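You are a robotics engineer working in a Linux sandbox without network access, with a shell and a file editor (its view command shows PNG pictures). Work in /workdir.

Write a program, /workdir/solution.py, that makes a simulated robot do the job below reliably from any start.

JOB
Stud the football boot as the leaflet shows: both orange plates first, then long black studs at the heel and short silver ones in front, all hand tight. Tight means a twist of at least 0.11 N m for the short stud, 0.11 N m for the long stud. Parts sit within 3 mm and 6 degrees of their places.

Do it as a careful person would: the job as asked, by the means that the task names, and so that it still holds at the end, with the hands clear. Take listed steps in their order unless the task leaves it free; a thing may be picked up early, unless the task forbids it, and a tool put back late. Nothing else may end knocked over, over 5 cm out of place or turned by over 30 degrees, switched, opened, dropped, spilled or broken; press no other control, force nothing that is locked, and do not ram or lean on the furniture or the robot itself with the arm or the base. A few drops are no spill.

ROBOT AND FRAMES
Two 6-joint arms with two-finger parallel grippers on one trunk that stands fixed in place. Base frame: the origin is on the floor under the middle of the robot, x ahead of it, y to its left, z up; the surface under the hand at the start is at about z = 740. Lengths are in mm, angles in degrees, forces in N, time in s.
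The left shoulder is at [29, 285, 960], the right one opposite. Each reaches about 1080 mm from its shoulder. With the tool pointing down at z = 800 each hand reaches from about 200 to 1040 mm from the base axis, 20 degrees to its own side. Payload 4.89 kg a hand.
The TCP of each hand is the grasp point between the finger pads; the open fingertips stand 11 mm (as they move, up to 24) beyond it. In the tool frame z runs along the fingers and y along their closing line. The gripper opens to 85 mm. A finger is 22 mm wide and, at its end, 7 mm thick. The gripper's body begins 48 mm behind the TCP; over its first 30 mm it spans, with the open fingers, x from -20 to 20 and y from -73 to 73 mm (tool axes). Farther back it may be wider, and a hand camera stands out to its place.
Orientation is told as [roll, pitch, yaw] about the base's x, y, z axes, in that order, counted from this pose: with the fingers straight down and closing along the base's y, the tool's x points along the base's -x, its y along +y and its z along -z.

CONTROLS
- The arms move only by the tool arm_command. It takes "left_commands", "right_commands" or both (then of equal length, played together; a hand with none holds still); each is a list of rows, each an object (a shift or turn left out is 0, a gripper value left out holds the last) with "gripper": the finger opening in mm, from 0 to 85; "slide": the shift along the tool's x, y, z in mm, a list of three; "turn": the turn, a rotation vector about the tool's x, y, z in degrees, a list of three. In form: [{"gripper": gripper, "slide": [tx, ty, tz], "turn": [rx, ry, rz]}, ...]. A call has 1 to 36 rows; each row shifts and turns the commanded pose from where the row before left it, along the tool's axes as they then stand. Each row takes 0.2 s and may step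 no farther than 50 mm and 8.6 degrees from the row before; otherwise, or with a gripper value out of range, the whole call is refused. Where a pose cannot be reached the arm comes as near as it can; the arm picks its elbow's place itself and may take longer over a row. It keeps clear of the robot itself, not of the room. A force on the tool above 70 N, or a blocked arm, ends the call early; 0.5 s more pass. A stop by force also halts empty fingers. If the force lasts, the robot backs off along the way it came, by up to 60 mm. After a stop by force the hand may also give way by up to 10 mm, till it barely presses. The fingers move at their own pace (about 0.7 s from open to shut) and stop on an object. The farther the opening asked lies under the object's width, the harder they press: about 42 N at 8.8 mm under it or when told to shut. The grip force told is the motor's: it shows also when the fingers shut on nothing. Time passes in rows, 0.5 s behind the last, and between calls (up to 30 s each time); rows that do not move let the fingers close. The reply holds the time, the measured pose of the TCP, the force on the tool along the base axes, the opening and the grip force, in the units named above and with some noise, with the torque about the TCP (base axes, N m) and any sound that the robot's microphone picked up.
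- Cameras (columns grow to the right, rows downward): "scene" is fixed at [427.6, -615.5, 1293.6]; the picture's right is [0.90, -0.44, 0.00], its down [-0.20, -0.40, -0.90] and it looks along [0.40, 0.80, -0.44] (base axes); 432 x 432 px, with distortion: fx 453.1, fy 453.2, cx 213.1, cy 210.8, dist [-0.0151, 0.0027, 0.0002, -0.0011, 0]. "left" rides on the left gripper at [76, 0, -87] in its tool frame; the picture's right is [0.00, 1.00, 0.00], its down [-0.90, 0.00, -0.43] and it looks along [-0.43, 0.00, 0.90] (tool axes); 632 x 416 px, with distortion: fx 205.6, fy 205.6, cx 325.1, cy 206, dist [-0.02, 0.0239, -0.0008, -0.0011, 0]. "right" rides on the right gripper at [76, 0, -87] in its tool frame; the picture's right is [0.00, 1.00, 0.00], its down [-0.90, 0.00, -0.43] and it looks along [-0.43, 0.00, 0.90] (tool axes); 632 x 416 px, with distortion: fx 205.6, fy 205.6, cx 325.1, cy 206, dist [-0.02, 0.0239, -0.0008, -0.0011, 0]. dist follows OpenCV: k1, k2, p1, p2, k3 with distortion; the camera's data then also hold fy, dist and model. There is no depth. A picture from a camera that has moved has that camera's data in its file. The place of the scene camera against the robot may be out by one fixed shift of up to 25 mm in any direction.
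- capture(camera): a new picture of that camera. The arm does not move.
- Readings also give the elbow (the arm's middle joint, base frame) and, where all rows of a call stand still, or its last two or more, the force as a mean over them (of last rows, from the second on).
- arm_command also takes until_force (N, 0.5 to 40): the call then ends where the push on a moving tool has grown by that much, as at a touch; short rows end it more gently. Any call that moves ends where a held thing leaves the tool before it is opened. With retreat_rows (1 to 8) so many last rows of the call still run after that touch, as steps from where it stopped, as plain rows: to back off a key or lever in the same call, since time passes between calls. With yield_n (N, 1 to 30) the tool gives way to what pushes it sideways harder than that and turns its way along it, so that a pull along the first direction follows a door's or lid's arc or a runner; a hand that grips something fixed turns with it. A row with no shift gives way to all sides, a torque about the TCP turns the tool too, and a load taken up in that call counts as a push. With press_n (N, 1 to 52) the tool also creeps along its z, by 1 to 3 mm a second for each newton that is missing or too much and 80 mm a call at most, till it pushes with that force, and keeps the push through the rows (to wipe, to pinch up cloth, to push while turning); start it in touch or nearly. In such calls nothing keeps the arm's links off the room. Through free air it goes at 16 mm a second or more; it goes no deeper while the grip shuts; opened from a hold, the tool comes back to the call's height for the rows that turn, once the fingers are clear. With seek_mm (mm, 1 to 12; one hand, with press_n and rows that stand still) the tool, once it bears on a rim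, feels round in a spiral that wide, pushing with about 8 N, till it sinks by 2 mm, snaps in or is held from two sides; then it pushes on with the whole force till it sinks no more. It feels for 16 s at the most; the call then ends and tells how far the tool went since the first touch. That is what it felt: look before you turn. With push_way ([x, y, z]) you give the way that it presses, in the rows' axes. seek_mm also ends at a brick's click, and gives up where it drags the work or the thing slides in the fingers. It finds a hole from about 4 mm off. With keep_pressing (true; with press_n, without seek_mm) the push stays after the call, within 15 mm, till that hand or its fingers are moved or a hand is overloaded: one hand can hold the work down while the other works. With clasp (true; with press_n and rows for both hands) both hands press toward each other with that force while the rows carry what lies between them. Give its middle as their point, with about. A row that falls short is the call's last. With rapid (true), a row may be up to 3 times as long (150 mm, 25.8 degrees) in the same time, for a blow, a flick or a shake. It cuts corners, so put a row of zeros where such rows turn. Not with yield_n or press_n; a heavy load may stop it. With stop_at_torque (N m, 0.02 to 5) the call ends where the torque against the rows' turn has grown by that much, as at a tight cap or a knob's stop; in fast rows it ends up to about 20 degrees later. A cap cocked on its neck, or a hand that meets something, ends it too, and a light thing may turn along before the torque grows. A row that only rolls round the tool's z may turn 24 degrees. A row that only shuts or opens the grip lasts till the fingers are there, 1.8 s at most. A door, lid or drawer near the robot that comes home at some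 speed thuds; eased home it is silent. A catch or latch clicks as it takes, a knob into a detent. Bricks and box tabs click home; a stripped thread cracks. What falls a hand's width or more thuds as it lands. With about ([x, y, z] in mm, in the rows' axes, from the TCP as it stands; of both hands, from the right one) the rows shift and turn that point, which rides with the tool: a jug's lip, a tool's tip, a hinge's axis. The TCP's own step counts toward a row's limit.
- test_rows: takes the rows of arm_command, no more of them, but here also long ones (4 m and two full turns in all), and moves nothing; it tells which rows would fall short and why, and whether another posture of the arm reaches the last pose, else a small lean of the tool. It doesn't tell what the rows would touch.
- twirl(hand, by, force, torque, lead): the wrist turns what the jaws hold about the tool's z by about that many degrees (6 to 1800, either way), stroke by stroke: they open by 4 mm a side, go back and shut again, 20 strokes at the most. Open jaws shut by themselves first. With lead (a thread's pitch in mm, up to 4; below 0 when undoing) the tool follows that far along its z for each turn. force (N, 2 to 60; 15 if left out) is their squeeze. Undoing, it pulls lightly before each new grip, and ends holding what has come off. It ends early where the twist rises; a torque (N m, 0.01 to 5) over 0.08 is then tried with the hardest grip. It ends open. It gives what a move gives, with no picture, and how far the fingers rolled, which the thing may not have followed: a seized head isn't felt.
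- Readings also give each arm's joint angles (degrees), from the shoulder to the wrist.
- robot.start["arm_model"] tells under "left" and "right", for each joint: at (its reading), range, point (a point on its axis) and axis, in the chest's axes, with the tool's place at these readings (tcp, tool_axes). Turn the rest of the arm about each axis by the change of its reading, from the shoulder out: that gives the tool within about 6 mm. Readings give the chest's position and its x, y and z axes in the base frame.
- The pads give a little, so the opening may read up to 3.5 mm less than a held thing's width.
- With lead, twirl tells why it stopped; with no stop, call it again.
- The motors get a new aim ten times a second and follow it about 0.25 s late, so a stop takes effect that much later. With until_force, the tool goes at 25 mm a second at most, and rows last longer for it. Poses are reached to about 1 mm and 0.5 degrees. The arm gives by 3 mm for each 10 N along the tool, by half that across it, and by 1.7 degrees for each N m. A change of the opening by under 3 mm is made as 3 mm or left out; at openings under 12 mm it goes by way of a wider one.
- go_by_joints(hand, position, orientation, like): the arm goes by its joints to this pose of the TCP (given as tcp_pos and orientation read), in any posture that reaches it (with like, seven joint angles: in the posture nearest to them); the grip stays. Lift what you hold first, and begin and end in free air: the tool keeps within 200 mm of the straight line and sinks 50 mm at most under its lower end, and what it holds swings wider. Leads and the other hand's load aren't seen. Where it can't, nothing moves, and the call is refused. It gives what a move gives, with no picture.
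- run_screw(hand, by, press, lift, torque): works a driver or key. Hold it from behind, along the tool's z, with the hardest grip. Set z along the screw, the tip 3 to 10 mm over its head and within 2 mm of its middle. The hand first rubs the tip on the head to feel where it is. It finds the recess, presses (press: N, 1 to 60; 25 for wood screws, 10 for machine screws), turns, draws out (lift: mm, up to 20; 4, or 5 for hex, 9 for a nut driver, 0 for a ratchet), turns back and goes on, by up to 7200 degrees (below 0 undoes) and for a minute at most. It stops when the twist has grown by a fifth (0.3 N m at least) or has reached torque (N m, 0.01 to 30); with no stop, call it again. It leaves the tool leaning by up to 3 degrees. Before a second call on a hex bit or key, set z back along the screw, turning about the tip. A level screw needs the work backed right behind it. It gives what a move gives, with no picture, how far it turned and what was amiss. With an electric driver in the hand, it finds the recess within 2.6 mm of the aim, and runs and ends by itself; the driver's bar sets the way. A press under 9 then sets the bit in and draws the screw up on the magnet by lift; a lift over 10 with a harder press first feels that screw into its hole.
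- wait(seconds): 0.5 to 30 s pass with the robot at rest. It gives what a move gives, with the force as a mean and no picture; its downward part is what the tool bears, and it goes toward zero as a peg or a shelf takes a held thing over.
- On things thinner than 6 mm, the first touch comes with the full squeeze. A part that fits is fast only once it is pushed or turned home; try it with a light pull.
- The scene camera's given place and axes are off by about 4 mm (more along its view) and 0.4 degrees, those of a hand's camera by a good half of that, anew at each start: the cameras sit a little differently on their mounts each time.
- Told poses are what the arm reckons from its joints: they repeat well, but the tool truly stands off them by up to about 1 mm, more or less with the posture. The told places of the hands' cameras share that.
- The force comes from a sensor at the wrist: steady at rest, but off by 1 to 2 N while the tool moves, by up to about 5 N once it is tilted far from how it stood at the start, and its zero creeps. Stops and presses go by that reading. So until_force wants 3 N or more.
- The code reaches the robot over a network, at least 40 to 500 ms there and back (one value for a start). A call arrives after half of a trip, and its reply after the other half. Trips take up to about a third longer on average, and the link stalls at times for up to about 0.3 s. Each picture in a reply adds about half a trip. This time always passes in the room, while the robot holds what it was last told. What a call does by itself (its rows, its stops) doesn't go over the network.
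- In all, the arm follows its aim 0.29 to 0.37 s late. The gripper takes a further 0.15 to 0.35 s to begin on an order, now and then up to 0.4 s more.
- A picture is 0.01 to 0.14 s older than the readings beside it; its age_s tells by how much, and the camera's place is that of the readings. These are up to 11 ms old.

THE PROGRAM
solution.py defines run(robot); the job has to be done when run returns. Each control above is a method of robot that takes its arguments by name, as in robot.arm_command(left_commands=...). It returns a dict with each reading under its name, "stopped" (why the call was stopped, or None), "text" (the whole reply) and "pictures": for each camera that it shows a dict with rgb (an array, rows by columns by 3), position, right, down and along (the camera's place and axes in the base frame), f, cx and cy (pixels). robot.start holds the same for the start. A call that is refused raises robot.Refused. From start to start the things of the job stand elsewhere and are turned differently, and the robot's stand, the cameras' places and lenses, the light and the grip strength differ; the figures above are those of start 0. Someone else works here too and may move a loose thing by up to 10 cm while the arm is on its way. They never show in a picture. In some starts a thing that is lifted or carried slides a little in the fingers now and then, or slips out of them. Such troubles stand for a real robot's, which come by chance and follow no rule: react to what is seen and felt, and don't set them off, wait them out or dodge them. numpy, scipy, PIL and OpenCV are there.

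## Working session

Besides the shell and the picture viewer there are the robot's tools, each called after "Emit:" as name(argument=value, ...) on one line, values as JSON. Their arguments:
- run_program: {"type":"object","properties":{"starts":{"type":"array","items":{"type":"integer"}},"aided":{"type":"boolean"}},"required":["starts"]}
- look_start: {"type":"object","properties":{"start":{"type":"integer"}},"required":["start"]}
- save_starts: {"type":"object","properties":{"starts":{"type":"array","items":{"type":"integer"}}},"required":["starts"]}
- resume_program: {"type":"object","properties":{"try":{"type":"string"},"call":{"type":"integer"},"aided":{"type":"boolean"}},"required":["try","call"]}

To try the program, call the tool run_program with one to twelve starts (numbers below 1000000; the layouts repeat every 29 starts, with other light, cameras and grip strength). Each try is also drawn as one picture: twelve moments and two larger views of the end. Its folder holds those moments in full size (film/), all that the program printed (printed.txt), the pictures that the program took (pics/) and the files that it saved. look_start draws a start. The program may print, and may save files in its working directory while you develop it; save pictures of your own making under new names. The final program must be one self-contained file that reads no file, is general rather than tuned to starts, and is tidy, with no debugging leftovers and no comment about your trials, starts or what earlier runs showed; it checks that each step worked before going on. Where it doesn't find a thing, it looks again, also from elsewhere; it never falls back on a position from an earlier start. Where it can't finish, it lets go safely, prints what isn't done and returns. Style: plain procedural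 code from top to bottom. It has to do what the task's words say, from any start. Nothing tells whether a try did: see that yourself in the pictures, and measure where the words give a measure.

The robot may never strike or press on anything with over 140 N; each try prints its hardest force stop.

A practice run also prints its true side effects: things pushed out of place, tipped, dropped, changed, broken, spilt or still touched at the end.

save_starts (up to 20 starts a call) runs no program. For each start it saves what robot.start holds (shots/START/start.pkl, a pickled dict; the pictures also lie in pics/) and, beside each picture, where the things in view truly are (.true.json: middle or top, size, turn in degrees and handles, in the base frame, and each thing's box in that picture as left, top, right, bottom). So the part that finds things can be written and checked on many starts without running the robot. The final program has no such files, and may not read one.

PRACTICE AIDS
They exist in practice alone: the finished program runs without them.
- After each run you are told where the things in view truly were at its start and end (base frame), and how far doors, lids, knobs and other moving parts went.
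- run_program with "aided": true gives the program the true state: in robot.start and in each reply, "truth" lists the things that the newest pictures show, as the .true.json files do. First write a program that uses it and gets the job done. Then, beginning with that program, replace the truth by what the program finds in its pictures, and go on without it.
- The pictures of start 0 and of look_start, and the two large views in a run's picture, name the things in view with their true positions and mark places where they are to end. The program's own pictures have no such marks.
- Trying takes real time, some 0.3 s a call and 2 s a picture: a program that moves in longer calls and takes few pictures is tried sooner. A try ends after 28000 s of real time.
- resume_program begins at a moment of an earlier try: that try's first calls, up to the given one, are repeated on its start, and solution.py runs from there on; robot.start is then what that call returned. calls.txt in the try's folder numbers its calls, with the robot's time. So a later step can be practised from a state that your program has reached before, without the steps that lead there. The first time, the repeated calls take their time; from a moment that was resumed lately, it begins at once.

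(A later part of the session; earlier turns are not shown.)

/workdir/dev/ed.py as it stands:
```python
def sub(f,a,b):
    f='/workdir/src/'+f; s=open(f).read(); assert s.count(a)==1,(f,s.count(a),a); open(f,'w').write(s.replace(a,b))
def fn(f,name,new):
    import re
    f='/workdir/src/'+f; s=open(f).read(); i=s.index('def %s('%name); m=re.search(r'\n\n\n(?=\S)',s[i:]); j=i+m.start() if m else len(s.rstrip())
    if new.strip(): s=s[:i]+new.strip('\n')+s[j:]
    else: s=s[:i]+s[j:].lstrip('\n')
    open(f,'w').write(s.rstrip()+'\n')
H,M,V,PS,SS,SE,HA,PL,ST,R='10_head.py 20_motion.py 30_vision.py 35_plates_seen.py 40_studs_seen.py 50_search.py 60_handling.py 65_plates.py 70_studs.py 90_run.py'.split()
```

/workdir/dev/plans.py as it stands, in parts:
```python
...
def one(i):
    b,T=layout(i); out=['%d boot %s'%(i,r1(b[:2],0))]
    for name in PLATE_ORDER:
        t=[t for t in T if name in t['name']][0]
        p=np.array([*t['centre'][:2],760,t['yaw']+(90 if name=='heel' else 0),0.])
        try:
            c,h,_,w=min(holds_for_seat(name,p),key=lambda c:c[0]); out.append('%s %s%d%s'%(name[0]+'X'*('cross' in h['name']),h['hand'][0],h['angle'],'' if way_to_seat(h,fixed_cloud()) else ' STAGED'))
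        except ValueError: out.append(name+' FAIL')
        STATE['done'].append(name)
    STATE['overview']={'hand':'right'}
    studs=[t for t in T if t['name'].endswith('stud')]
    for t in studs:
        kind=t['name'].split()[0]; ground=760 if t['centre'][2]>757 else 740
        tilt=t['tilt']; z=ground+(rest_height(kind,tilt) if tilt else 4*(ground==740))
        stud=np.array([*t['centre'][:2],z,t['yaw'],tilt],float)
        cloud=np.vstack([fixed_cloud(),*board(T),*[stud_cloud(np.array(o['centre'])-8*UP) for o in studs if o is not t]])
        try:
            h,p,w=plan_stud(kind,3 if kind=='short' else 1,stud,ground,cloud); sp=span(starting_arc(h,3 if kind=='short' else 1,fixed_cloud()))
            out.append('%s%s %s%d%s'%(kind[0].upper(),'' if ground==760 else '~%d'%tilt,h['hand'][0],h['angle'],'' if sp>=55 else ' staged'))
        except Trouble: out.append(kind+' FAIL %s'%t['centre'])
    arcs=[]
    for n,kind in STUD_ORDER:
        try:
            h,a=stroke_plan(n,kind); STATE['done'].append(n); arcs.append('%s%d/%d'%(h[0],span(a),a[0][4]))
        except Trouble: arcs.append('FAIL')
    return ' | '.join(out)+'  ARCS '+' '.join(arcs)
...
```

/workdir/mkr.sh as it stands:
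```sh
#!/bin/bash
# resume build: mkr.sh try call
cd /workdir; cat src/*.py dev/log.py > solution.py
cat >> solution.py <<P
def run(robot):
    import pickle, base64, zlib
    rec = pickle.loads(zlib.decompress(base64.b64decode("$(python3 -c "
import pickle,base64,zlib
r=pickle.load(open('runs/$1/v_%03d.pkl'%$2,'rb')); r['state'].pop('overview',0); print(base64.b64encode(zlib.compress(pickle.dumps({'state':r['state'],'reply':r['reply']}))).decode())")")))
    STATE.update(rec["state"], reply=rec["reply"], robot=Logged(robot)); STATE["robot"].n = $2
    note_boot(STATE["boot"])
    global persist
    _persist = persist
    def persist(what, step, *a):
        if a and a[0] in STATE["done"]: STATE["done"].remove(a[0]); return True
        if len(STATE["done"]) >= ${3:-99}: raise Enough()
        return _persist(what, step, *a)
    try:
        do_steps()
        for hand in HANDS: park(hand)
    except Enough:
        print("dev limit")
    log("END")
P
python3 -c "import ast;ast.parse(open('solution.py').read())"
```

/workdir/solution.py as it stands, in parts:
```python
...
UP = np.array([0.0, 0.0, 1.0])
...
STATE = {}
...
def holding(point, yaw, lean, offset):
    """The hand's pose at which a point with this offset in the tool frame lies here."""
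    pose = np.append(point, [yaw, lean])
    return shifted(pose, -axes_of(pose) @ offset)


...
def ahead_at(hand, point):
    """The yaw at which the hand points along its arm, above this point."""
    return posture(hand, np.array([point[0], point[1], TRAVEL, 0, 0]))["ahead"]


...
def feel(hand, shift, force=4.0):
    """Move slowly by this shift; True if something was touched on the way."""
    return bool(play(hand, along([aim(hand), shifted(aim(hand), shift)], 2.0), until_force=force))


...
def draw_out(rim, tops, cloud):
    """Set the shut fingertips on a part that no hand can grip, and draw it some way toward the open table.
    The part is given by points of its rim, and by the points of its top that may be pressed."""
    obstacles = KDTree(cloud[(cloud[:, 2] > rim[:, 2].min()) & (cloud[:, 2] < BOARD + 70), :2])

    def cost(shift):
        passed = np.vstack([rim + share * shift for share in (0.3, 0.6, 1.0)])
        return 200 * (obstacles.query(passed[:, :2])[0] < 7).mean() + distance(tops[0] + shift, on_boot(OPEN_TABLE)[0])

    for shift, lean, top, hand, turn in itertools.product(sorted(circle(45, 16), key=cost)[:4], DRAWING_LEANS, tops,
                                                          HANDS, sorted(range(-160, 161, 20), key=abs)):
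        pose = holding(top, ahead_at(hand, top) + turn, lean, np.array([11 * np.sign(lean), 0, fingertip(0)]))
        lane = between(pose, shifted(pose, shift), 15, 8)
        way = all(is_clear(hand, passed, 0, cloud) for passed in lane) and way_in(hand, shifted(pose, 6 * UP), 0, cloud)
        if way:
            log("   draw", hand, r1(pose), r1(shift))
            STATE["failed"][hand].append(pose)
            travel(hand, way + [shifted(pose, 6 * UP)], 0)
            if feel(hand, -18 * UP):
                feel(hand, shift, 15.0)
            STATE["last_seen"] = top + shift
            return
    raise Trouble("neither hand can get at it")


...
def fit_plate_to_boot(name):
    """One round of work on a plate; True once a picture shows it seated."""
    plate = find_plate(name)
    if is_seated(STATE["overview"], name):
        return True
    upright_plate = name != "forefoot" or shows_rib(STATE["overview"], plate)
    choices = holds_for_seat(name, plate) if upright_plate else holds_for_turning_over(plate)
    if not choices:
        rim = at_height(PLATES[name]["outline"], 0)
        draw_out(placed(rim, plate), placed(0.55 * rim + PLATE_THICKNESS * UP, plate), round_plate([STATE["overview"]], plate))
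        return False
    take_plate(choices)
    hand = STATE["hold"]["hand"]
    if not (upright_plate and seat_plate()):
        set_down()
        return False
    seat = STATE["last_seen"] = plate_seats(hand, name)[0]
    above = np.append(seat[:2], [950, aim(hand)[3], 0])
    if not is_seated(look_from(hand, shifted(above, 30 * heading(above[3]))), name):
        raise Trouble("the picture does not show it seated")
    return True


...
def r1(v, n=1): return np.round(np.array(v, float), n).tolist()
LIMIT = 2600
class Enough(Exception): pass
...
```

```bash
cd /workdir; sed -i 's/            h,p,w=plan_stud(\(.*\),cloud); sp/            h,p,w=plan_stud(\1,cloud); sp/; s/        except Trouble: out.append(kind/        except TypeError: out.append(kind/' dev/plans.py; head -3 runs/030_start108/calls.txt | cut -c1-150; sed -n '28,31p;78,81p' runs/030_start108/calls.txt | cut -c1-150; cut -c1-170 runs/031_start108/log.txt | head -30
```

```text
1 2.9 s arm_command
2 5.2 s arm_command
3 6.3 s arm_command
28 53.3 s arm_command
29 53.4 s capture
30 58.1 s arm_command
31 60.8 s arm_command
78 148.5 s arm_command
79 149.6 s arm_command
80 149.7 s capture
81 154.2 s arm_command
#81 t152.1 l n3  [702.8, 265.7, 1052.3] [-0.1, 0.0, 13.6] F [1.1, 0.0, -0.5] T [-0.01, 0.16, -0.01] g 85.2 0.0 
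TROUBLE The forefoot plate the arm fell short
#82 t154.3 l n7  [777.1, 439.9, 1000.3] [0.5, 0.2, 12.6] F [1.2, 0.0, -0.5] T [0.01, 0.17, 0.0] g 85.2 0.1 
#83 t155.4 l n2  [777.0, 439.6, 1000.4] [0.5, 0.2, 12.6] F [1.1, -0.5, -0.6] T [0.07, 0.16, -0.01] g 85.2 0.0 
#84 capture left
   plate forefoot [772.6, 79.7, 740.0, 149.9, 0.0] [774.4, 76.3, 740.5, 146.8, 0.0] 0.29
   seated? [-5.25, -9.0, -6.0, -0.5, 0.0] 0.01
   plan {'hand': 'left', 'name': 'forefoot crosswise', 'reverse': np.True_, 'offset': array([ 4. , -0. , 34.1]), 'angle': np.float64(24.0)} [774.5, 75.7, 740.0, 236.8, 0.
#85 t160.0 l n12  [762.4, 57.9, 963.6] [0.1, -24.1, 56.8] F [1.4, 1.3, 1.1] T [-0.21, 0.21, 0.03] g 85.2 0.0 
#86 t161.5 l n1  [762.7, 58.0, 963.8] [0.1, -24.1, 56.8] F [1.6, 0.6, 0.9] T [-0.1, 0.23, 0.06] g 46.0 0.0 
#87 t163.7 l n7  [762.2, 58.4, 845.9] [0.1, -24.1, 56.8] F [1.0, 0.4, 1.6] T [-0.1, 0.17, 0.05] g 46.0 0.1 
#88 t166.6 l n4 {'until_force': 12.0} [762.5, 57.5, 799.8] [0.1, -24.1, 56.8] F [1.3, 0.7, 1.4] T [-0.16, 0.21, 0.07] g 46.0 0.2 
#89 capture left
   plate forefoot crosswise [774.5, 75.7, 740.0, 236.8, 0.0] [775.5, 77.3, 739.5, 236.8, 0.0] 0.29
   refit forefoot crosswise [0.75, 1.31, 0.0, -0.12, 0.0] 0.29
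#90 t168.5 l n3  [765.8, 63.1, 787.0] [0.1, -24.1, 56.8] F [0.3, 0.3, 2.3] T [-0.14, 0.09, 0.02] g 46.0 0.1 
#91 t170.9 l n8 {'until_force': 4.0} [769.6, 68.7, 772.4] [0.1, -24.1, 56.8] F [1.1, -0.3, 1.2] T [-0.02, 0.17, 0.08] g 46.0 0.1 
#92 t172.2 l n1  [769.6, 68.7, 772.5] [0.1, -24.1, 56.8] F [0.8, -0.3, 1.4] T [-0.01, 0.15, 0.09] g 28.0 42.0 
#93 t173.5 l n3  [769.4, 68.7, 783.2] [0.1, -24.1, 56.8] F [0.9, -0.1, 0.3] T [-0.02, 0.13, 0.06] g 28.0 41.5 
#94 t178.3 l n20  [684.0, 188.9, 965.5] [0.1, -23.8, -8.7] F [0.6, -0.5, -0.4] T [0.06, 0.08, 0.02] g 28.0 41.6 
#95 t180.6 l n8  [684.0, 188.6, 840.7] [0.1, -23.8, -8.6] F [1.0, -0.2, -0.3] T [0.03, 0.13, 0.01] g 28.0 41.6 
#96 t183.9 l n5 {'until_force': 12.0} [695.2, 187.5, 793.2] [0.0, -24.2, -8.6] F [-0.7, 1.0, 6.0] T [-0.09, 0.02, -0.04] g 28.0 41.8 
#97 t186.9 l n13 {'until_force': 4.0} [695.3, 187.3, 773.6] [0.1, -24.2, -8.7] F [0.8, 0.3, 1.8] T [0.05, 0.16, -0.01] g 28.0 42.1 STOP stopped in row 12 (left hand): the
#98 t188.3 l n1  [695.3, 187.4, 773.6] [0.1, -24.2, -8.7] F [0.7, -0.2, 0.6] T [0.04, 0.11, 0.02] g 45.6 0.1 
#99 t191.6 l n13  [683.4, 188.8, 965.0] [0.1, -24.2, -8.7] F [1.0, -0.3, 0.2] T [0.07, 0.14, 0.0] g 45.6 0.0 
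#100 t195.3 l n15  [421.7, 545.8, 1151.6] [0.1, 0.0, 0.0] F [1.8, -0.3, -0.5] T [0.05, 0.26, -0.01] g 45.6 0.1 
#101 t200.5 r n22  [643.9, 191.5, 999.7] [-0.3, 0.1, 37.3] F [0.1, 0.5, 0.0] T [-0.08, 0.01, -0.01] g 85.2 0.0 
#102 t201.6 r n2  [646.7, 189.5, 999.9] [0.4, -0.2, 37.2] F [0.4, 0.7, 0.1] T [-0.12, 0.06, -0.01] g 85.2 0.1 
#103 capture right
   plate forefoot [704.7, 187.8, 740.0, 79.9, 0.0] [704.1, 186.5, 741.5, 81.2, 1.0] 0.38
```

```bash
cd /workdir; ./mkr.sh 024_start87 322 5; sed -i 's/^LIMIT = 2600/LIMIT = 1300/' solution.py
```

```text
(no output)
```

Emit:
resume_program(try="024_start87", call=322, aided=true)

```text
start 87: the program ran to its end; ended at 1304 s after 201 calls; force stops 0; side effects: none; picture: runs/032_start87/film.png
truly, at the start (base frame, mm): forefoot plate middle [739.0, 244.0, 768.0], turned -87.0 degrees; heel plate middle [842.0, 251.0, 762.0], turned -87.0 degrees; short stud middle [746.0, -61.0, 765.0], turned -101.0 degrees; short stud middle [727.0, -159.0, 765.0], turned -101.0 degrees; short stud middle [897.0, -141.0, 750.0], turned 120.0 degrees; short stud middle [789.0, -120.0, 765.0], turned -101.0 degrees; long stud middle [736.0, -110.0, 768.0], turned -101.0 degrees; long stud middle [779.0, -169.0, 768.0], turned -101.0 degrees; stud holder middle [763.0, -115.0, 750.0], turned -101.0 degrees; plate rest middle [784.0, 248.0, 750.0], turned -87.0 degrees
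truly, at the end (base frame, mm): forefoot plate middle [836.0, -12.0, 898.0], turned -90.0 degrees; heel plate middle [838.0, 133.0, 893.0], turned -90.0 degrees; short stud middle [864.0, 17.0, 900.0], turned -111.0 degrees; short stud middle [810.0, 17.0, 900.0], turned -143.0 degrees; short stud middle [985.0, -153.0, 749.0], turned 101.0 degrees; short stud middle [791.0, -24.0, 749.0], turned -3.0 degrees; long stud middle [736.0, -110.0, 768.0], turned -101.0 degrees; long stud middle [779.0, -169.0, 768.0], turned -101.0 degrees; stud holder middle [763.0, -115.0, 750.0], turned -101.0 degrees; plate rest middle [784.0, 248.0, 750.0], turned -87.0 degrees; boot leaflet middle [1116.0, 35.0, 873.0], turned -90.0 degrees
dev limit
```

```bash
cd /workdir; cut -c1-170 runs/032_start87/log.txt | grep -v -E '^#[0-9]+ (t|cap)|turned|spots' | head -50
```

```text
   stud short [796.5, -26.1, 750.0] [795.8, -27.1, 750.0, 144.0, 149.0] [(149, 38.7), (98, 36.5), (114, 36.3), (27, 33.1), (180, 31.2), (0, 28.5), (98, 32.8), (114, 30.2)
   draw left [783.5, -39.7, 780.6, -142.6, -56.0] [-31.8, 31.8, 0.0]
   stud short [794.6, -29.1, 750.0] [794.6, -25.7, 750.6, 144.0, 149.0] [(149, 36.5), (98, 36.1), (114, 33.9), (27, 32.7), (180, 30.1), (0, 25.3), (98, 30.2), (114, 27.2)
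   draw left [786.7, -25.0, 783.5, -2.3, 40.0] [-41.6, 17.2, 0.0]
   stud short [794.6, -29.0, 750.0] [794.8, -25.6, 750.4, 144.0, 149.0] [(149, 36.4), (98, 36.0), (114, 33.1), (27, 32.6), (180, 30.7), (0, 25.9), (114, 29.6), (98, 27.7)
   draw left [786.7, -27.7, 783.5, 17.7, 40.0] [-41.6, 17.2, 0.0]
   stud short [794.7, -29.0, 750.0] [795.4, -25.9, 749.9, 144.0, 149.0] [(149, 36.6), (98, 36.6), (114, 33.0), (27, 32.7), (180, 29.7), (0, 26.9), (98, 30.2), (114, 28.1)
   draw right [787.4, -31.9, 783.5, 18.7, 40.0] [-41.6, 17.2, 0.0]
   stud short [794.6, -29.0, 750.0] [794.8, -25.9, 750.1, 147.0, 149.0] [(149, 35.5), (98, 35.4), (114, 33.4), (27, 32.9), (180, 29.6), (0, 26.7), (98, 30.1), (114, 27.8)
   draw right [786.6, -29.6, 783.5, -1.3, 40.0] [-31.8, 31.8, 0.0]
   stud short [794.8, -29.1, 750.0] [794.6, -25.8, 750.4, 141.0, 149.0] [(149, 37.7), (98, 35.5), (27, 33.2), (114, 32.7), (180, 29.8), (0, 26.9), (114, 28.8), (98, 28.8)
   draw left [785.0, -31.9, 782.8, -162.5, -45.0] [-41.6, 17.2, 0.0]
   stud short [794.7, -29.0, 750.0] [794.2, -25.9, 751.1, 144.0, 149.0] [(149, 36.1), (98, 34.8), (27, 32.7), (114, 32.5), (180, 29.6), (0, 26.9), (98, 30.4), (114, 29.3)
   draw left [784.7, -25.1, 782.8, -182.3, -45.0] [-41.6, 17.2, 0.0]
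   stud short [794.6, -27.4, 750.0] [795.2, -26.0, 750.0, 144.0, 149.0] [(149, 36.8), (98, 34.8), (114, 32.6), (27, 32.6), (180, 30.5), (0, 26.7), (114, 30.3), (98, 30.0)
   draw right [784.7, -28.3, 782.8, 178.8, -45.0] [-41.6, 17.2, 0.0]
   stud short [794.6, -29.0, 750.0] [794.6, -25.6, 749.9, 138.0, 149.0] [(149, 35.8), (98, 34.7), (114, 32.4), (27, 31.4), (180, 28.4), (0, 25.2), (114, 28.4), (98, 27.5)
   draw left [786.4, -40.9, 780.6, -122.5, -56.0] [-41.6, 17.2, 0.0]
   stud short [791.5, -27.4, 750.0] [792.3, -19.7, 750.8, 81.0, 98.0] [(98, 35.6), (149, 35.1), (114, 33.7), (27, 32.7), (180, 31.7), (0, 26.4), (114, 29.3), (98, 28.4), 
   draw left [783.9, -32.9, 782.7, -142.5, -45.0] [-41.6, 17.2, 0.0]
   stud short [897.8, -146.0, 750.0] [862.3, -148.4, 776.5, 195.0, 98.0] [(27, -8.2), (98, -8.2), (0, -8.9), (114, -9.1), (149, -9.5), (180, -9.9), (98, -4.3), (114, -4.5
   stud short [787.6, -26.6, 750.0] [788.8, -24.4, 751.3, 153.0, 149.0] [(149, 37.0), (98, 36.5), (114, 36.2), (180, 32.7), (27, 32.4), (0, 28.4), (98, 32.0), (114, 31.0)
   draw right [781.2, -21.5, 782.8, 159.1, -45.0] [-41.6, 17.2, 0.0]
END
```

```bash
cd /workdir; grep -A8 'draw ' runs/032_start87/log.txt | grep -E "draw|: 4.0|: 15.0" | cut -c1-185 | sed "s/{'until_force'://" | head -24
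```

```text
   draw left [783.5, -39.7, 780.6, -142.6, -56.0] [-31.8, 31.8, 0.0]
#339 t740.1 l n9  4.0} [782.8, -39.8, 778.2] [-0.3, 55.8, -142.9] F [-1.1, -1.3, 0.8] T [0.13, -0.14, 0.08] g 0.0 22.2 STOP stopped in row 7 (left hand): the force on the
#340 t745.4 l n23  15.0} [752.5, -8.0, 778.4] [-0.2, 55.7, -142.9] F [-0.5, -1.2, 0.0] T [0.14, -0.09, 0.09] g 0.0 22.5 
   draw left [786.7, -25.0, 783.5, -2.3, 40.0] [-41.6, 17.2, 0.0]
#357 t797.1 l n9  4.0} [786.8, -24.7, 783.0] [0.0, -40.0, -2.3] F [1.2, -0.6, 0.9] T [0.1, 0.12, 0.06] g 0.0 22.7 STOP stopped in row 6 (left hand): the force on the tool
#358 t802.5 l n23  15.0} [744.8, -7.4, 783.7] [0.0, -40.0, -2.3] F [1.1, -0.2, -0.3] T [0.06, 0.06, 0.03] g 0.0 23.3 
   draw left [786.7, -27.7, 783.5, 17.7, 40.0] [-41.6, 17.2, 0.0]
#375 t853.7 l n9  4.0} [786.9, -27.5, 782.5] [-0.1, -40.0, 17.6] F [0.1, -1.0, 0.8] T [0.16, 0.0, 0.12] g 0.0 22.4 STOP stopped in row 7 (left hand): the force on the too
#376 t859.0 l n23  15.0} [745.7, -10.1, 783.9] [-0.2, -40.0, 17.6] F [0.6, -0.7, 0.4] T [0.1, 0.07, 0.08] g 0.0 22.8 
   draw right [787.4, -31.9, 783.5, 18.7, 40.0] [-41.6, 17.2, 0.0]
#393 t905.8 r n9  4.0} [786.6, -32.4, 781.2] [0.1, -40.0, 18.7] F [1.0, -0.3, 1.3] T [0.03, 0.15, 0.07] g 0.0 23.2 STOP stopped in row 8 (right hand): the force on the to
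#394 t911.1 r n23  15.0} [746.0, -13.6, 781.1] [0.0, -40.0, 18.7] F [1.6, -0.2, 0.7] T [0.0, 0.24, 0.06] g 0.0 22.7 
   draw right [786.6, -29.6, 783.5, -1.3, 40.0] [-31.8, 31.8, 0.0]
#410 t950.9 r n9  4.0} [786.9, -29.8, 781.9] [-0.2, -40.1, -1.2] F [0.4, -0.2, -0.1] T [0.01, 0.0, 0.0] g 0.0 22.6 STOP stopped in row 7 (right hand): the force on the to
#411 t956.2 r n23  15.0} [754.3, 2.5, 781.2] [-0.2, -40.2, -1.2] F [0.7, -0.6, -0.3] T [0.05, 0.06, 0.04] g 0.0 22.1 
   draw left [785.0, -31.9, 782.8, -162.5, -45.0] [-41.6, 17.2, 0.0]
#427 t1001.7 l n9  4.0} [784.7, -32.4, 780.9] [-0.1, 45.1, -162.6] F [0.7, -1.1, 0.8] T [0.15, 0.04, 0.15] g 0.0 22.5 STOP stopped in row 7 (left hand): the force on the 
#428 t1007.0 l n23  15.0} [741.4, -15.1, 780.8] [0.0, 45.1, -162.6] F [0.1, -0.6, -0.1] T [0.12, -0.03, 0.08] g 0.0 22.4 
   draw left [784.7, -25.1, 782.8, -182.3, -45.0] [-41.6, 17.2, 0.0]
#445 t1061.1 l n9  4.0} [784.7, -24.3, 782.4] [0.0, 44.9, 177.9] F [0.5, -0.3, 1.0] T [0.07, 0.11, 0.07] g 0.0 22.8 STOP stopped in row 6 (left hand): the force on the to
#446 t1066.5 l n23  15.0} [743.4, -6.7, 782.0] [0.0, 44.9, 177.9] F [1.5, -0.5, 0.4] T [0.09, 0.15, 0.05] g 0.0 22.1 
   draw right [784.7, -28.3, 782.8, 178.8, -45.0] [-41.6, 17.2, 0.0]
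#465 t1119.3 r n9  4.0} [785.4, -28.5, 781.8] [0.2, 45.1, 179.1] F [0.8, -0.6, 0.8] T [0.08, 0.08, 0.07] g 0.0 22.8 STOP stopped in row 7 (right hand): the force on the t
#466 t1124.7 r n23  15.0} [743.7, -11.5, 781.3] [0.2, 45.0, 179.1] F [1.4, -1.0, -0.2] T [0.09, 0.11, 0.07] g 0.0 22.4 
```

```bash
cd /workdir; python3 - <<'E'
exec(open('dev/ed.py').read())
sub(HA,'''        pose = holding(top, ahead_at(hand, top) + turn,''','''        pose = holding(top - shift / 9, ahead_at(hand, top) + turn,''')
sub(HA,'''            if feel(hand, -18 * UP):
                feel(hand, shift, 15.0)
''','''            if feel(hand, -18 * UP):
                feel(hand, -3 * UP, 20.0)
                feel(hand, shift - UP, 20.0)
''')
E
./mkr.sh 024_start87 322 5; sed -i 's/^LIMIT = 2600/LIMIT = 1300/' solution.py
```

```text
(no output)
```

Emit:
resume_program(try="024_start87", call=322, aided=true)

```text
start 87: the program ran to its end; ended at 1128 s after 170 calls; force stops 0; side effects: none; picture: runs/033_start87/film.png
truly, at the start (base frame, mm): forefoot plate middle [739.0, 244.0, 768.0], turned -87.0 degrees; heel plate middle [842.0, 251.0, 762.0], turned -87.0 degrees; short stud middle [746.0, -61.0, 765.0], turned -101.0 degrees; short stud middle [727.0, -159.0, 765.0], turned -101.0 degrees; short stud middle [897.0, -141.0, 750.0], turned 120.0 degrees; short stud middle [789.0, -120.0, 765.0], turned -101.0 degrees; long stud middle [736.0, -110.0, 768.0], turned -101.0 degrees; long stud middle [779.0, -169.0, 768.0], turned -101.0 degrees; stud holder middle [763.0, -115.0, 750.0], turned -101.0 degrees; plate rest middle [784.0, 248.0, 750.0], turned -87.0 degrees
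truly, at the end (base frame, mm): forefoot plate middle [836.0, -12.0, 898.0], turned -90.0 degrees; heel plate middle [838.0, 133.0, 893.0], turned -90.0 degrees; short stud middle [864.0, 17.0, 900.0], turned -111.0 degrees; short stud middle [810.0, 17.0, 900.0], turned -143.0 degrees; short stud middle [984.0, -152.0, 749.0], turned 101.0 degrees; short stud middle [811.0, -41.0, 900.0], turned -172.0 degrees; long stud middle [736.0, -110.0, 768.0], turned -101.0 degrees; long stud middle [779.0, -169.0, 768.0], turned -101.0 degrees; stud holder middle [763.0, -115.0, 750.0], turned -101.0 degrees; boot leaflet middle [1116.0, 35.0, 873.0], turned -90.0 degrees; plate rest middle [784.0, 248.0, 750.0], turned -87.0 degrees
The short stud in socket 5 bears 0.23 N m.
dev limit
```

```bash
cd /workdir; cut -c1-110 runs/033_start87/log.txt | grep -v -E '^#[0-9]+ (t|cap)|turned|spots' | head -40; grep -A8 'draw ' runs/033_start87/log.txt | grep -E "draw|: 4.0|: 20.0" | cut -c1-165 | sed "s/{'until_force'://" | head -12
```

```text
   stud short [796.6, -26.1, 750.0] [791.2, -31.2, 755.6, 237.0, 149.0] [(149, 41.9), (114, 41.7), (27, 38.4),
   draw left [789.5, -32.8, 782.8, -162.5, -45.0] [-41.6, 17.2, 0.0]
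   stud short [788.3, -25.8, 750.0] [789.3, -17.0, 749.1, 72.0, 98.0] [(98, 35.0), (149, 34.3), (114, 32.1), (
   draw left [784.0, -25.8, 783.4, -2.4, 40.0] [-41.6, 17.2, 0.0]
   stud short [776.6, -21.7, 750.0] [778.3, -13.0, 749.0, 69.0, 98.0] [(98, 38.6), (27, 33.5), (149, 33.5), (1
   draw left [773.6, -19.2, 783.4, -22.4, 40.0] [-41.6, 17.2, 0.0]
   stud short [768.6, -18.5, 750.0] [770.3, -9.6, 749.8, 66.0, 98.0] [(98, 37.7), (149, 33.2), (114, 32.1), (2
   plan 169.2 False right [765.3, -20.8, 767.3, 66.0, 40.0] [770.3, -9.6, 749.9, 66.0, 98.0] [1.8, -0.0, 21.2]
   refit short [1.0, -1.5, 0.0, 0.0, 0.0] 12.0 True
   stud short [896.3, -144.5, 750.0] [866.9, -145.8, 772.2, 204.0, 98.0] [(98, -6.7), (27, -8.7), (0, -9.3), (
   stud short [651.7, 42.4, 750.0] [655.4, 45.0, 744.9, 30.0, 27.0] [(27, 40.4), (149, 38.2), (114, 35.4), (98
   plan 9.2 True right [649.6, 42.2, 768.3, 27.0, 24.0] [655.7, 45.3, 744.7, 27.0, 27.0] [3.4, 0.0, 24.3] 187.
   refit short [-0.9, -0.7, 0.0, 0.0, 0.0] 44.4 False
   touch [0.0, 0.0, -0.84]
   pull [-1.1, -1.2, -5.2] 0.1
   caught 78.09523809523812
   twists [-0.06, 0.18, 0.17, 0.2, 0.2, 0.2, 0.2, 0.12] -0.03 -0.04 proud -1.0 lean 0.0
   twist 0.232 1529.6
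END
   draw left [789.5, -32.8, 782.8, -162.5, -45.0] [-41.6, 17.2, 0.0]
#336 t730.9 l n9  4.0} [789.2, -33.8, 781.7] [-0.1, 44.9, -162.7] F [-0.1, -1.0, 0.8] T [0.14, -0.05, 0.13] g 0.0 23.1 STOP stopped in row 7 (left han
#337 t732.1 l n2  20.0} [789.3, -33.9, 781.6] [0.0, 45.1, -162.6] F [-0.4, -0.2, 5.2] T [0.16, -0.1, 0.08] g 0.0 22.9 
#338 t737.4 l n23  20.0} [747.5, -15.1, 776.6] [0.0, 44.9, -162.6] F [0.2, -0.4, 0.3] T [0.08, 0.0, 0.06] g 0.0 22.7 
   draw left [784.0, -25.8, 783.4, -2.4, 40.0] [-41.6, 17.2, 0.0]
#355 t787.9 l n9  4.0} [784.5, -25.9, 782.2] [0.1, -40.1, -2.6] F [1.0, -0.4, 0.7] T [0.05, 0.09, 0.06] g 0.0 22.6 STOP stopped in row 7 (left hand): 
#356 t789.0 l n2  20.0} [784.8, -26.0, 782.0] [0.1, -40.3, -2.6] F [1.6, 0.1, 5.6] T [0.06, 0.07, 0.02] g 0.0 23.3 
#357 t794.4 l n23  20.0} [744.7, -8.0, 778.0] [0.1, -40.1, -2.6] F [1.2, -1.0, 0.5] T [0.15, 0.15, 0.1] g 0.0 22.3 
   draw left [773.6, -19.2, 783.4, -22.4, 40.0] [-41.6, 17.2, 0.0]
#376 t854.0 l n9  4.0} [772.3, -19.6, 782.1] [-0.4, -39.8, -21.9] F [1.5, 0.3, 1.2] T [0.0, 0.18, -0.05] g 0.0 22.4 STOP stopped in row 7 (left hand):
#377 t855.1 l n2  20.0} [772.7, -19.7, 782.0] [-0.3, -40.1, -22.0] F [1.8, 0.3, 5.7] T [0.02, 0.15, -0.08] g 0.0 22.7 
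#378 t860.5 l n23  20.0} [731.9, -2.5, 778.6] [-0.4, -39.8, -21.9] F [1.5, -0.1, -0.3] T [0.03, 0.11, -0.01] g 0.0 22.3 
```

```bash
cd /workdir; ./mkr.sh 024_start87 322 6; sed -i 's/^LIMIT = 2600/LIMIT = 2000/' solution.py
```

```text
(no output)
```

Emit:
resume_program(try="024_start87", call=322, aided=true)

```text
start 87: the program ran to its end; ended at 1317 s after 253 calls; force stops 0; side effects: none; picture: runs/034_start87/film.png
truly, at the start (base frame, mm): forefoot plate middle [739.0, 244.0, 768.0], turned -87.0 degrees; heel plate middle [842.0, 251.0, 762.0], turned -87.0 degrees; short stud middle [746.0, -61.0, 765.0], turned -101.0 degrees; short stud middle [727.0, -159.0, 765.0], turned -101.0 degrees; short stud middle [897.0, -141.0, 750.0], turned 120.0 degrees; short stud middle [789.0, -120.0, 765.0], turned -101.0 degrees; long stud middle [736.0, -110.0, 768.0], turned -101.0 degrees; long stud middle [779.0, -169.0, 768.0], turned -101.0 degrees; stud holder middle [763.0, -115.0, 750.0], turned -101.0 degrees; plate rest middle [784.0, 248.0, 750.0], turned -87.0 degrees
truly, at the end (base frame, mm): forefoot plate middle [836.0, -12.0, 898.0], turned -90.0 degrees; heel plate middle [838.0, 133.0, 893.0], turned -90.0 degrees; short stud middle [864.0, 17.0, 900.0], turned -111.0 degrees; short stud middle [810.0, 17.0, 900.0], turned -143.0 degrees; short stud middle [857.0, -41.0, 900.0], turned -80.0 degrees; short stud middle [811.0, -41.0, 900.0], turned 168.0 degrees; long stud middle [736.0, -110.0, 768.0], turned -101.0 degrees; long stud middle [779.0, -169.0, 768.0], turned -101.0 degrees; stud holder middle [763.0, -115.0, 750.0], turned -101.0 degrees; boot leaflet middle [1116.0, 35.0, 873.0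], turned -90.0 degrees; plate rest middle [784.0, 248.0, 750.0], turned -87.0 degrees
The short stud in socket 5 bears 0.21 N m.
The short stud in socket 6 bears 0.20 N m.
dev limit
```

```bash
cd /workdir; cut -c1-150 runs/034_start87/log.txt | grep -v -E '^#[0-9]+ (t|cap)|turned' | tail -22; ./mkr.sh 023_start108 50 1; python3 - <<'E'
s=open('/workdir/solution.py').read()
s=s.replace("    if not choices:\n        rim","    STATE['forced'] = STATE.get('forced', 0) + 1\n    if not choices or STATE['forced'] < 4:\n        rim")
open('/workdir/solution.py','w').write(s)
E
```

```text
   plan 180.4 False left [768.4, -18.6, 768.9, 53.1, 40.0] [773.8, -11.5, 749.9, 53.1, 98.0] [5.3, 0.0, 20.3] 0.0
   refit short [-0.9, -0.3, 0.0, 0.0, 0.0] 14.4 True
   spots [(43, 'l', [732.0, -108.0, 768.0]), (43, 'l', [774.0, -167.0, 768.0]), (39, 's', [896.0, -146.0, 750.0]), (33, 's', [660.0, 39.0, 750.0]), (2
   stud short [896.3, -146.0, 750.0] [861.7, -148.5, 770.8, 216.0, 98.0] [(98, -7.2), (27, -8.0), (0, -8.8), (114, -9.9), (149, -10.1), (180, -10.7), 
   stud short [659.7, 39.2, 750.0] [659.1, 39.3, 743.5, 114.0, 27.0] [(27, 40.5), (180, 36.1), (114, 34.2), (149, 33.7), (98, 32.2), (0, 28.2), (27, 2
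   plan 10.8 True right [661.7, 32.8, 768.3, 107.0, 24.0] [659.7, 39.3, 744.7, 107.0, 27.0] [3.4, 0.0, 24.3] 187.4
   refit short [0.0, 0.3, 0.0, 0.0, 0.0] 39.3 False
   touch [0.0, 0.0, -1.61]
   pull [3.6, 0.2, -5.9] 0.0
   caught 93.71428571428572
   twists [-0.01, 0.19, 0.2, 0.17, 0.2, 0.16, 0.13, 0.17] -0.03 -0.06 proud -0.8 lean 0.0
   twist 0.213 1532.9
   spots [(43, 'l', [735.0, -111.0, 768.0]), (42, 'l', [777.0, -170.0, 768.0]), (36, 's', [986.0, -151.0, 750.0])]
   stud short [986.0, -150.9, 750.0] [985.4, -153.9, 744.2, 330.0, 27.0] [(27, 42.4), (149, 36.9), (180, 34.1), (114, 31.9), (0, 31.8), (98, 29.2), (2
   plan 16.9 True right [975.9, -148.4, 768.0, 150.0, -16.0] [985.2, -153.7, 744.7, 150.0, -27.0] [3.9, -0.0, 25.3] 187.4
   refit short [0.5, 1.0, 0.0, 0.0, 0.0] 40.8 False
   touch [0.0, 0.0, -1.03]
   pull [-0.4, 1.0, -7.3] 0.1
   caught 93.7142857142857
   twists [0.11, 0.15, 0.19, 0.2, 0.17, 0.17, 0.16, 0.19] -0.019 -0.05 proud -1.0 lean 0.0
   twist 0.203 1540.3
END
```

Emit:
resume_program(try="023_start108", call=50, aided=true)

```text
start 108: the program ran to its end; ended at 418 s after 136 calls; force stops 0; side effects: none; picture: runs/035_start108/film.png
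truly, at the start (base frame, mm): forefoot plate middle [729.0, 417.0, 768.0], turned -96.0 degrees; heel plate middle [831.0, 407.0, 762.0], turned -96.0 degrees; short stud middle [656.0, -1.0, 765.0], turned -72.0 degrees; short stud middle [687.0, -96.0, 765.0], turned -72.0 degrees; short stud middle [905.0, -3.0, 750.0], turned 153.0 degrees; short stud middle [723.0, -32.0, 765.0], turned -72.0 degrees; long stud middle [672.0, -49.0, 768.0], turned -72.0 degrees; long stud middle [738.0, -80.0, 768.0], turned -72.0 degrees; stud holder middle [697.0, -41.0, 750.0], turned -72.0 degrees
truly, at the end (base frame, mm): forefoot plate middle [835.0, 129.0, 898.0], turned -90.0 degrees; heel plate middle [825.0, 406.0, 762.0], turned -96.0 degrees; short stud middle [656.0, -1.0, 765.0], turned -72.0 degrees; short stud middle [687.0, -96.0, 765.0], turned -72.0 degrees; short stud middle [905.0, -3.0, 750.0], turned 153.0 degrees; short stud middle [723.0, -32.0, 765.0], turned -72.0 degrees; long stud middle [672.0, -49.0, 768.0], turned -72.0 degrees; long stud middle [738.0, -80.0, 768.0], turned -72.0 degrees; boot leaflet middle [1109.0, 158.0, 873.0], turned -90.0 degrees; stud holder middle [697.0, -41.0, 750.0], turned -72.0 degrees; plate rest middle [768.0, 411.0, 750.0], turned -98.0 degrees
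dev limit
```

```bash
cd /workdir; cut -c1-150 runs/035_start108/log.txt | grep -v -E '^#[0-9]+ (t|cap)|turned|seated' | head -42
```

```text
   plate forefoot [780.9, 385.7, 760.0, 259.9, 0.0] [778.7, 385.3, 764.8, 260.9, 15.5] 0.24
   upside down [777.0, 361.0, 761.2, 259.8, 0.5] 0.23
   draw left [770.3, 416.7, 790.3, 10.3, 0.0] [-17.2, -41.6, 0.0]
   plate forefoot [782.9, 363.7, 760.0, 259.9, 0.0] [779.8, 364.2, 765.1, 257.7, 20.8] 0.24
   upside down [777.3, 339.5, 762.2, 259.3, -0.2] 0.25
   draw left [772.7, 394.2, 791.3, 8.5, 0.0] [-31.8, -31.8, 0.0]
   plate forefoot [772.9, 337.7, 740.0, 249.9, 0.0] [770.9, 337.2, 744.9, 251.6, 8.8] 0.27
   upside down [763.2, 316.1, 751.5, 249.8, 0.8] 0.28
   draw left [767.2, 371.4, 780.5, 6.7, 0.0] [-31.8, -31.8, 0.0]
   plate forefoot [758.9, 323.7, 740.0, 249.9, 0.0] [757.7, 323.7, 743.8, 251.9, 5.5] 0.29
   upside down [749.8, 303.0, 751.1, 249.1, 0.5] 0.3
   draw left [754.5, 358.3, 780.2, 5.7, 0.0] [-31.8, -31.8, 0.0]
   plate forefoot [728.8, 289.7, 740.0, 249.9, 0.0] [727.4, 290.1, 745.5, 251.7, 3.2] 0.33
   upside down [719.8, 269.3, 751.1, 247.8, 0.5] 0.36
   plan {'hand': 'left', 'name': 'forefoot upside down', 'reverse': np.False_, 'offset': array([-4. , -0. , 11.4]), 'angle': np.float64(-52.0)} [719.8
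   plate forefoot upside down [719.8, 269.3, 751.1, 247.8, 0.0] [719.6, 269.2, 751.4, 247.9, 1.0] 0.34
   refit forefoot upside down [-0.19, -0.09, 0.25, 0.12, 1.0] 0.34
   plate forefoot [714.7, 143.8, 740.0, 229.9, 0.0] [713.9, 142.8, 741.2, 230.7, 0.0] 0.38
   plan {'hand': 'left', 'name': 'forefoot', 'reverse': np.True_, 'offset': array([ 0. ,  0. , 30.9]), 'angle': np.float64(0.0)} [714.3, 142.8, 740.0,
   plate forefoot [714.3, 142.8, 740.0, 230.7, 0.0] [713.9, 143.0, 739.9, 230.4, 0.5] 0.33
   refit forefoot [-0.47, 0.19, 0.0, -0.25, 0.0] 0.33
   truth-held [0.4, -0.4, -0.0] -90.0 0 expected lean 0.1
   held forefoot [-0.84, 0.56, -0.47, -0.12, 0.63] 0.27
   touch True [-0.14, -0.84, 0.1, 360.07, 0.1]
END
```

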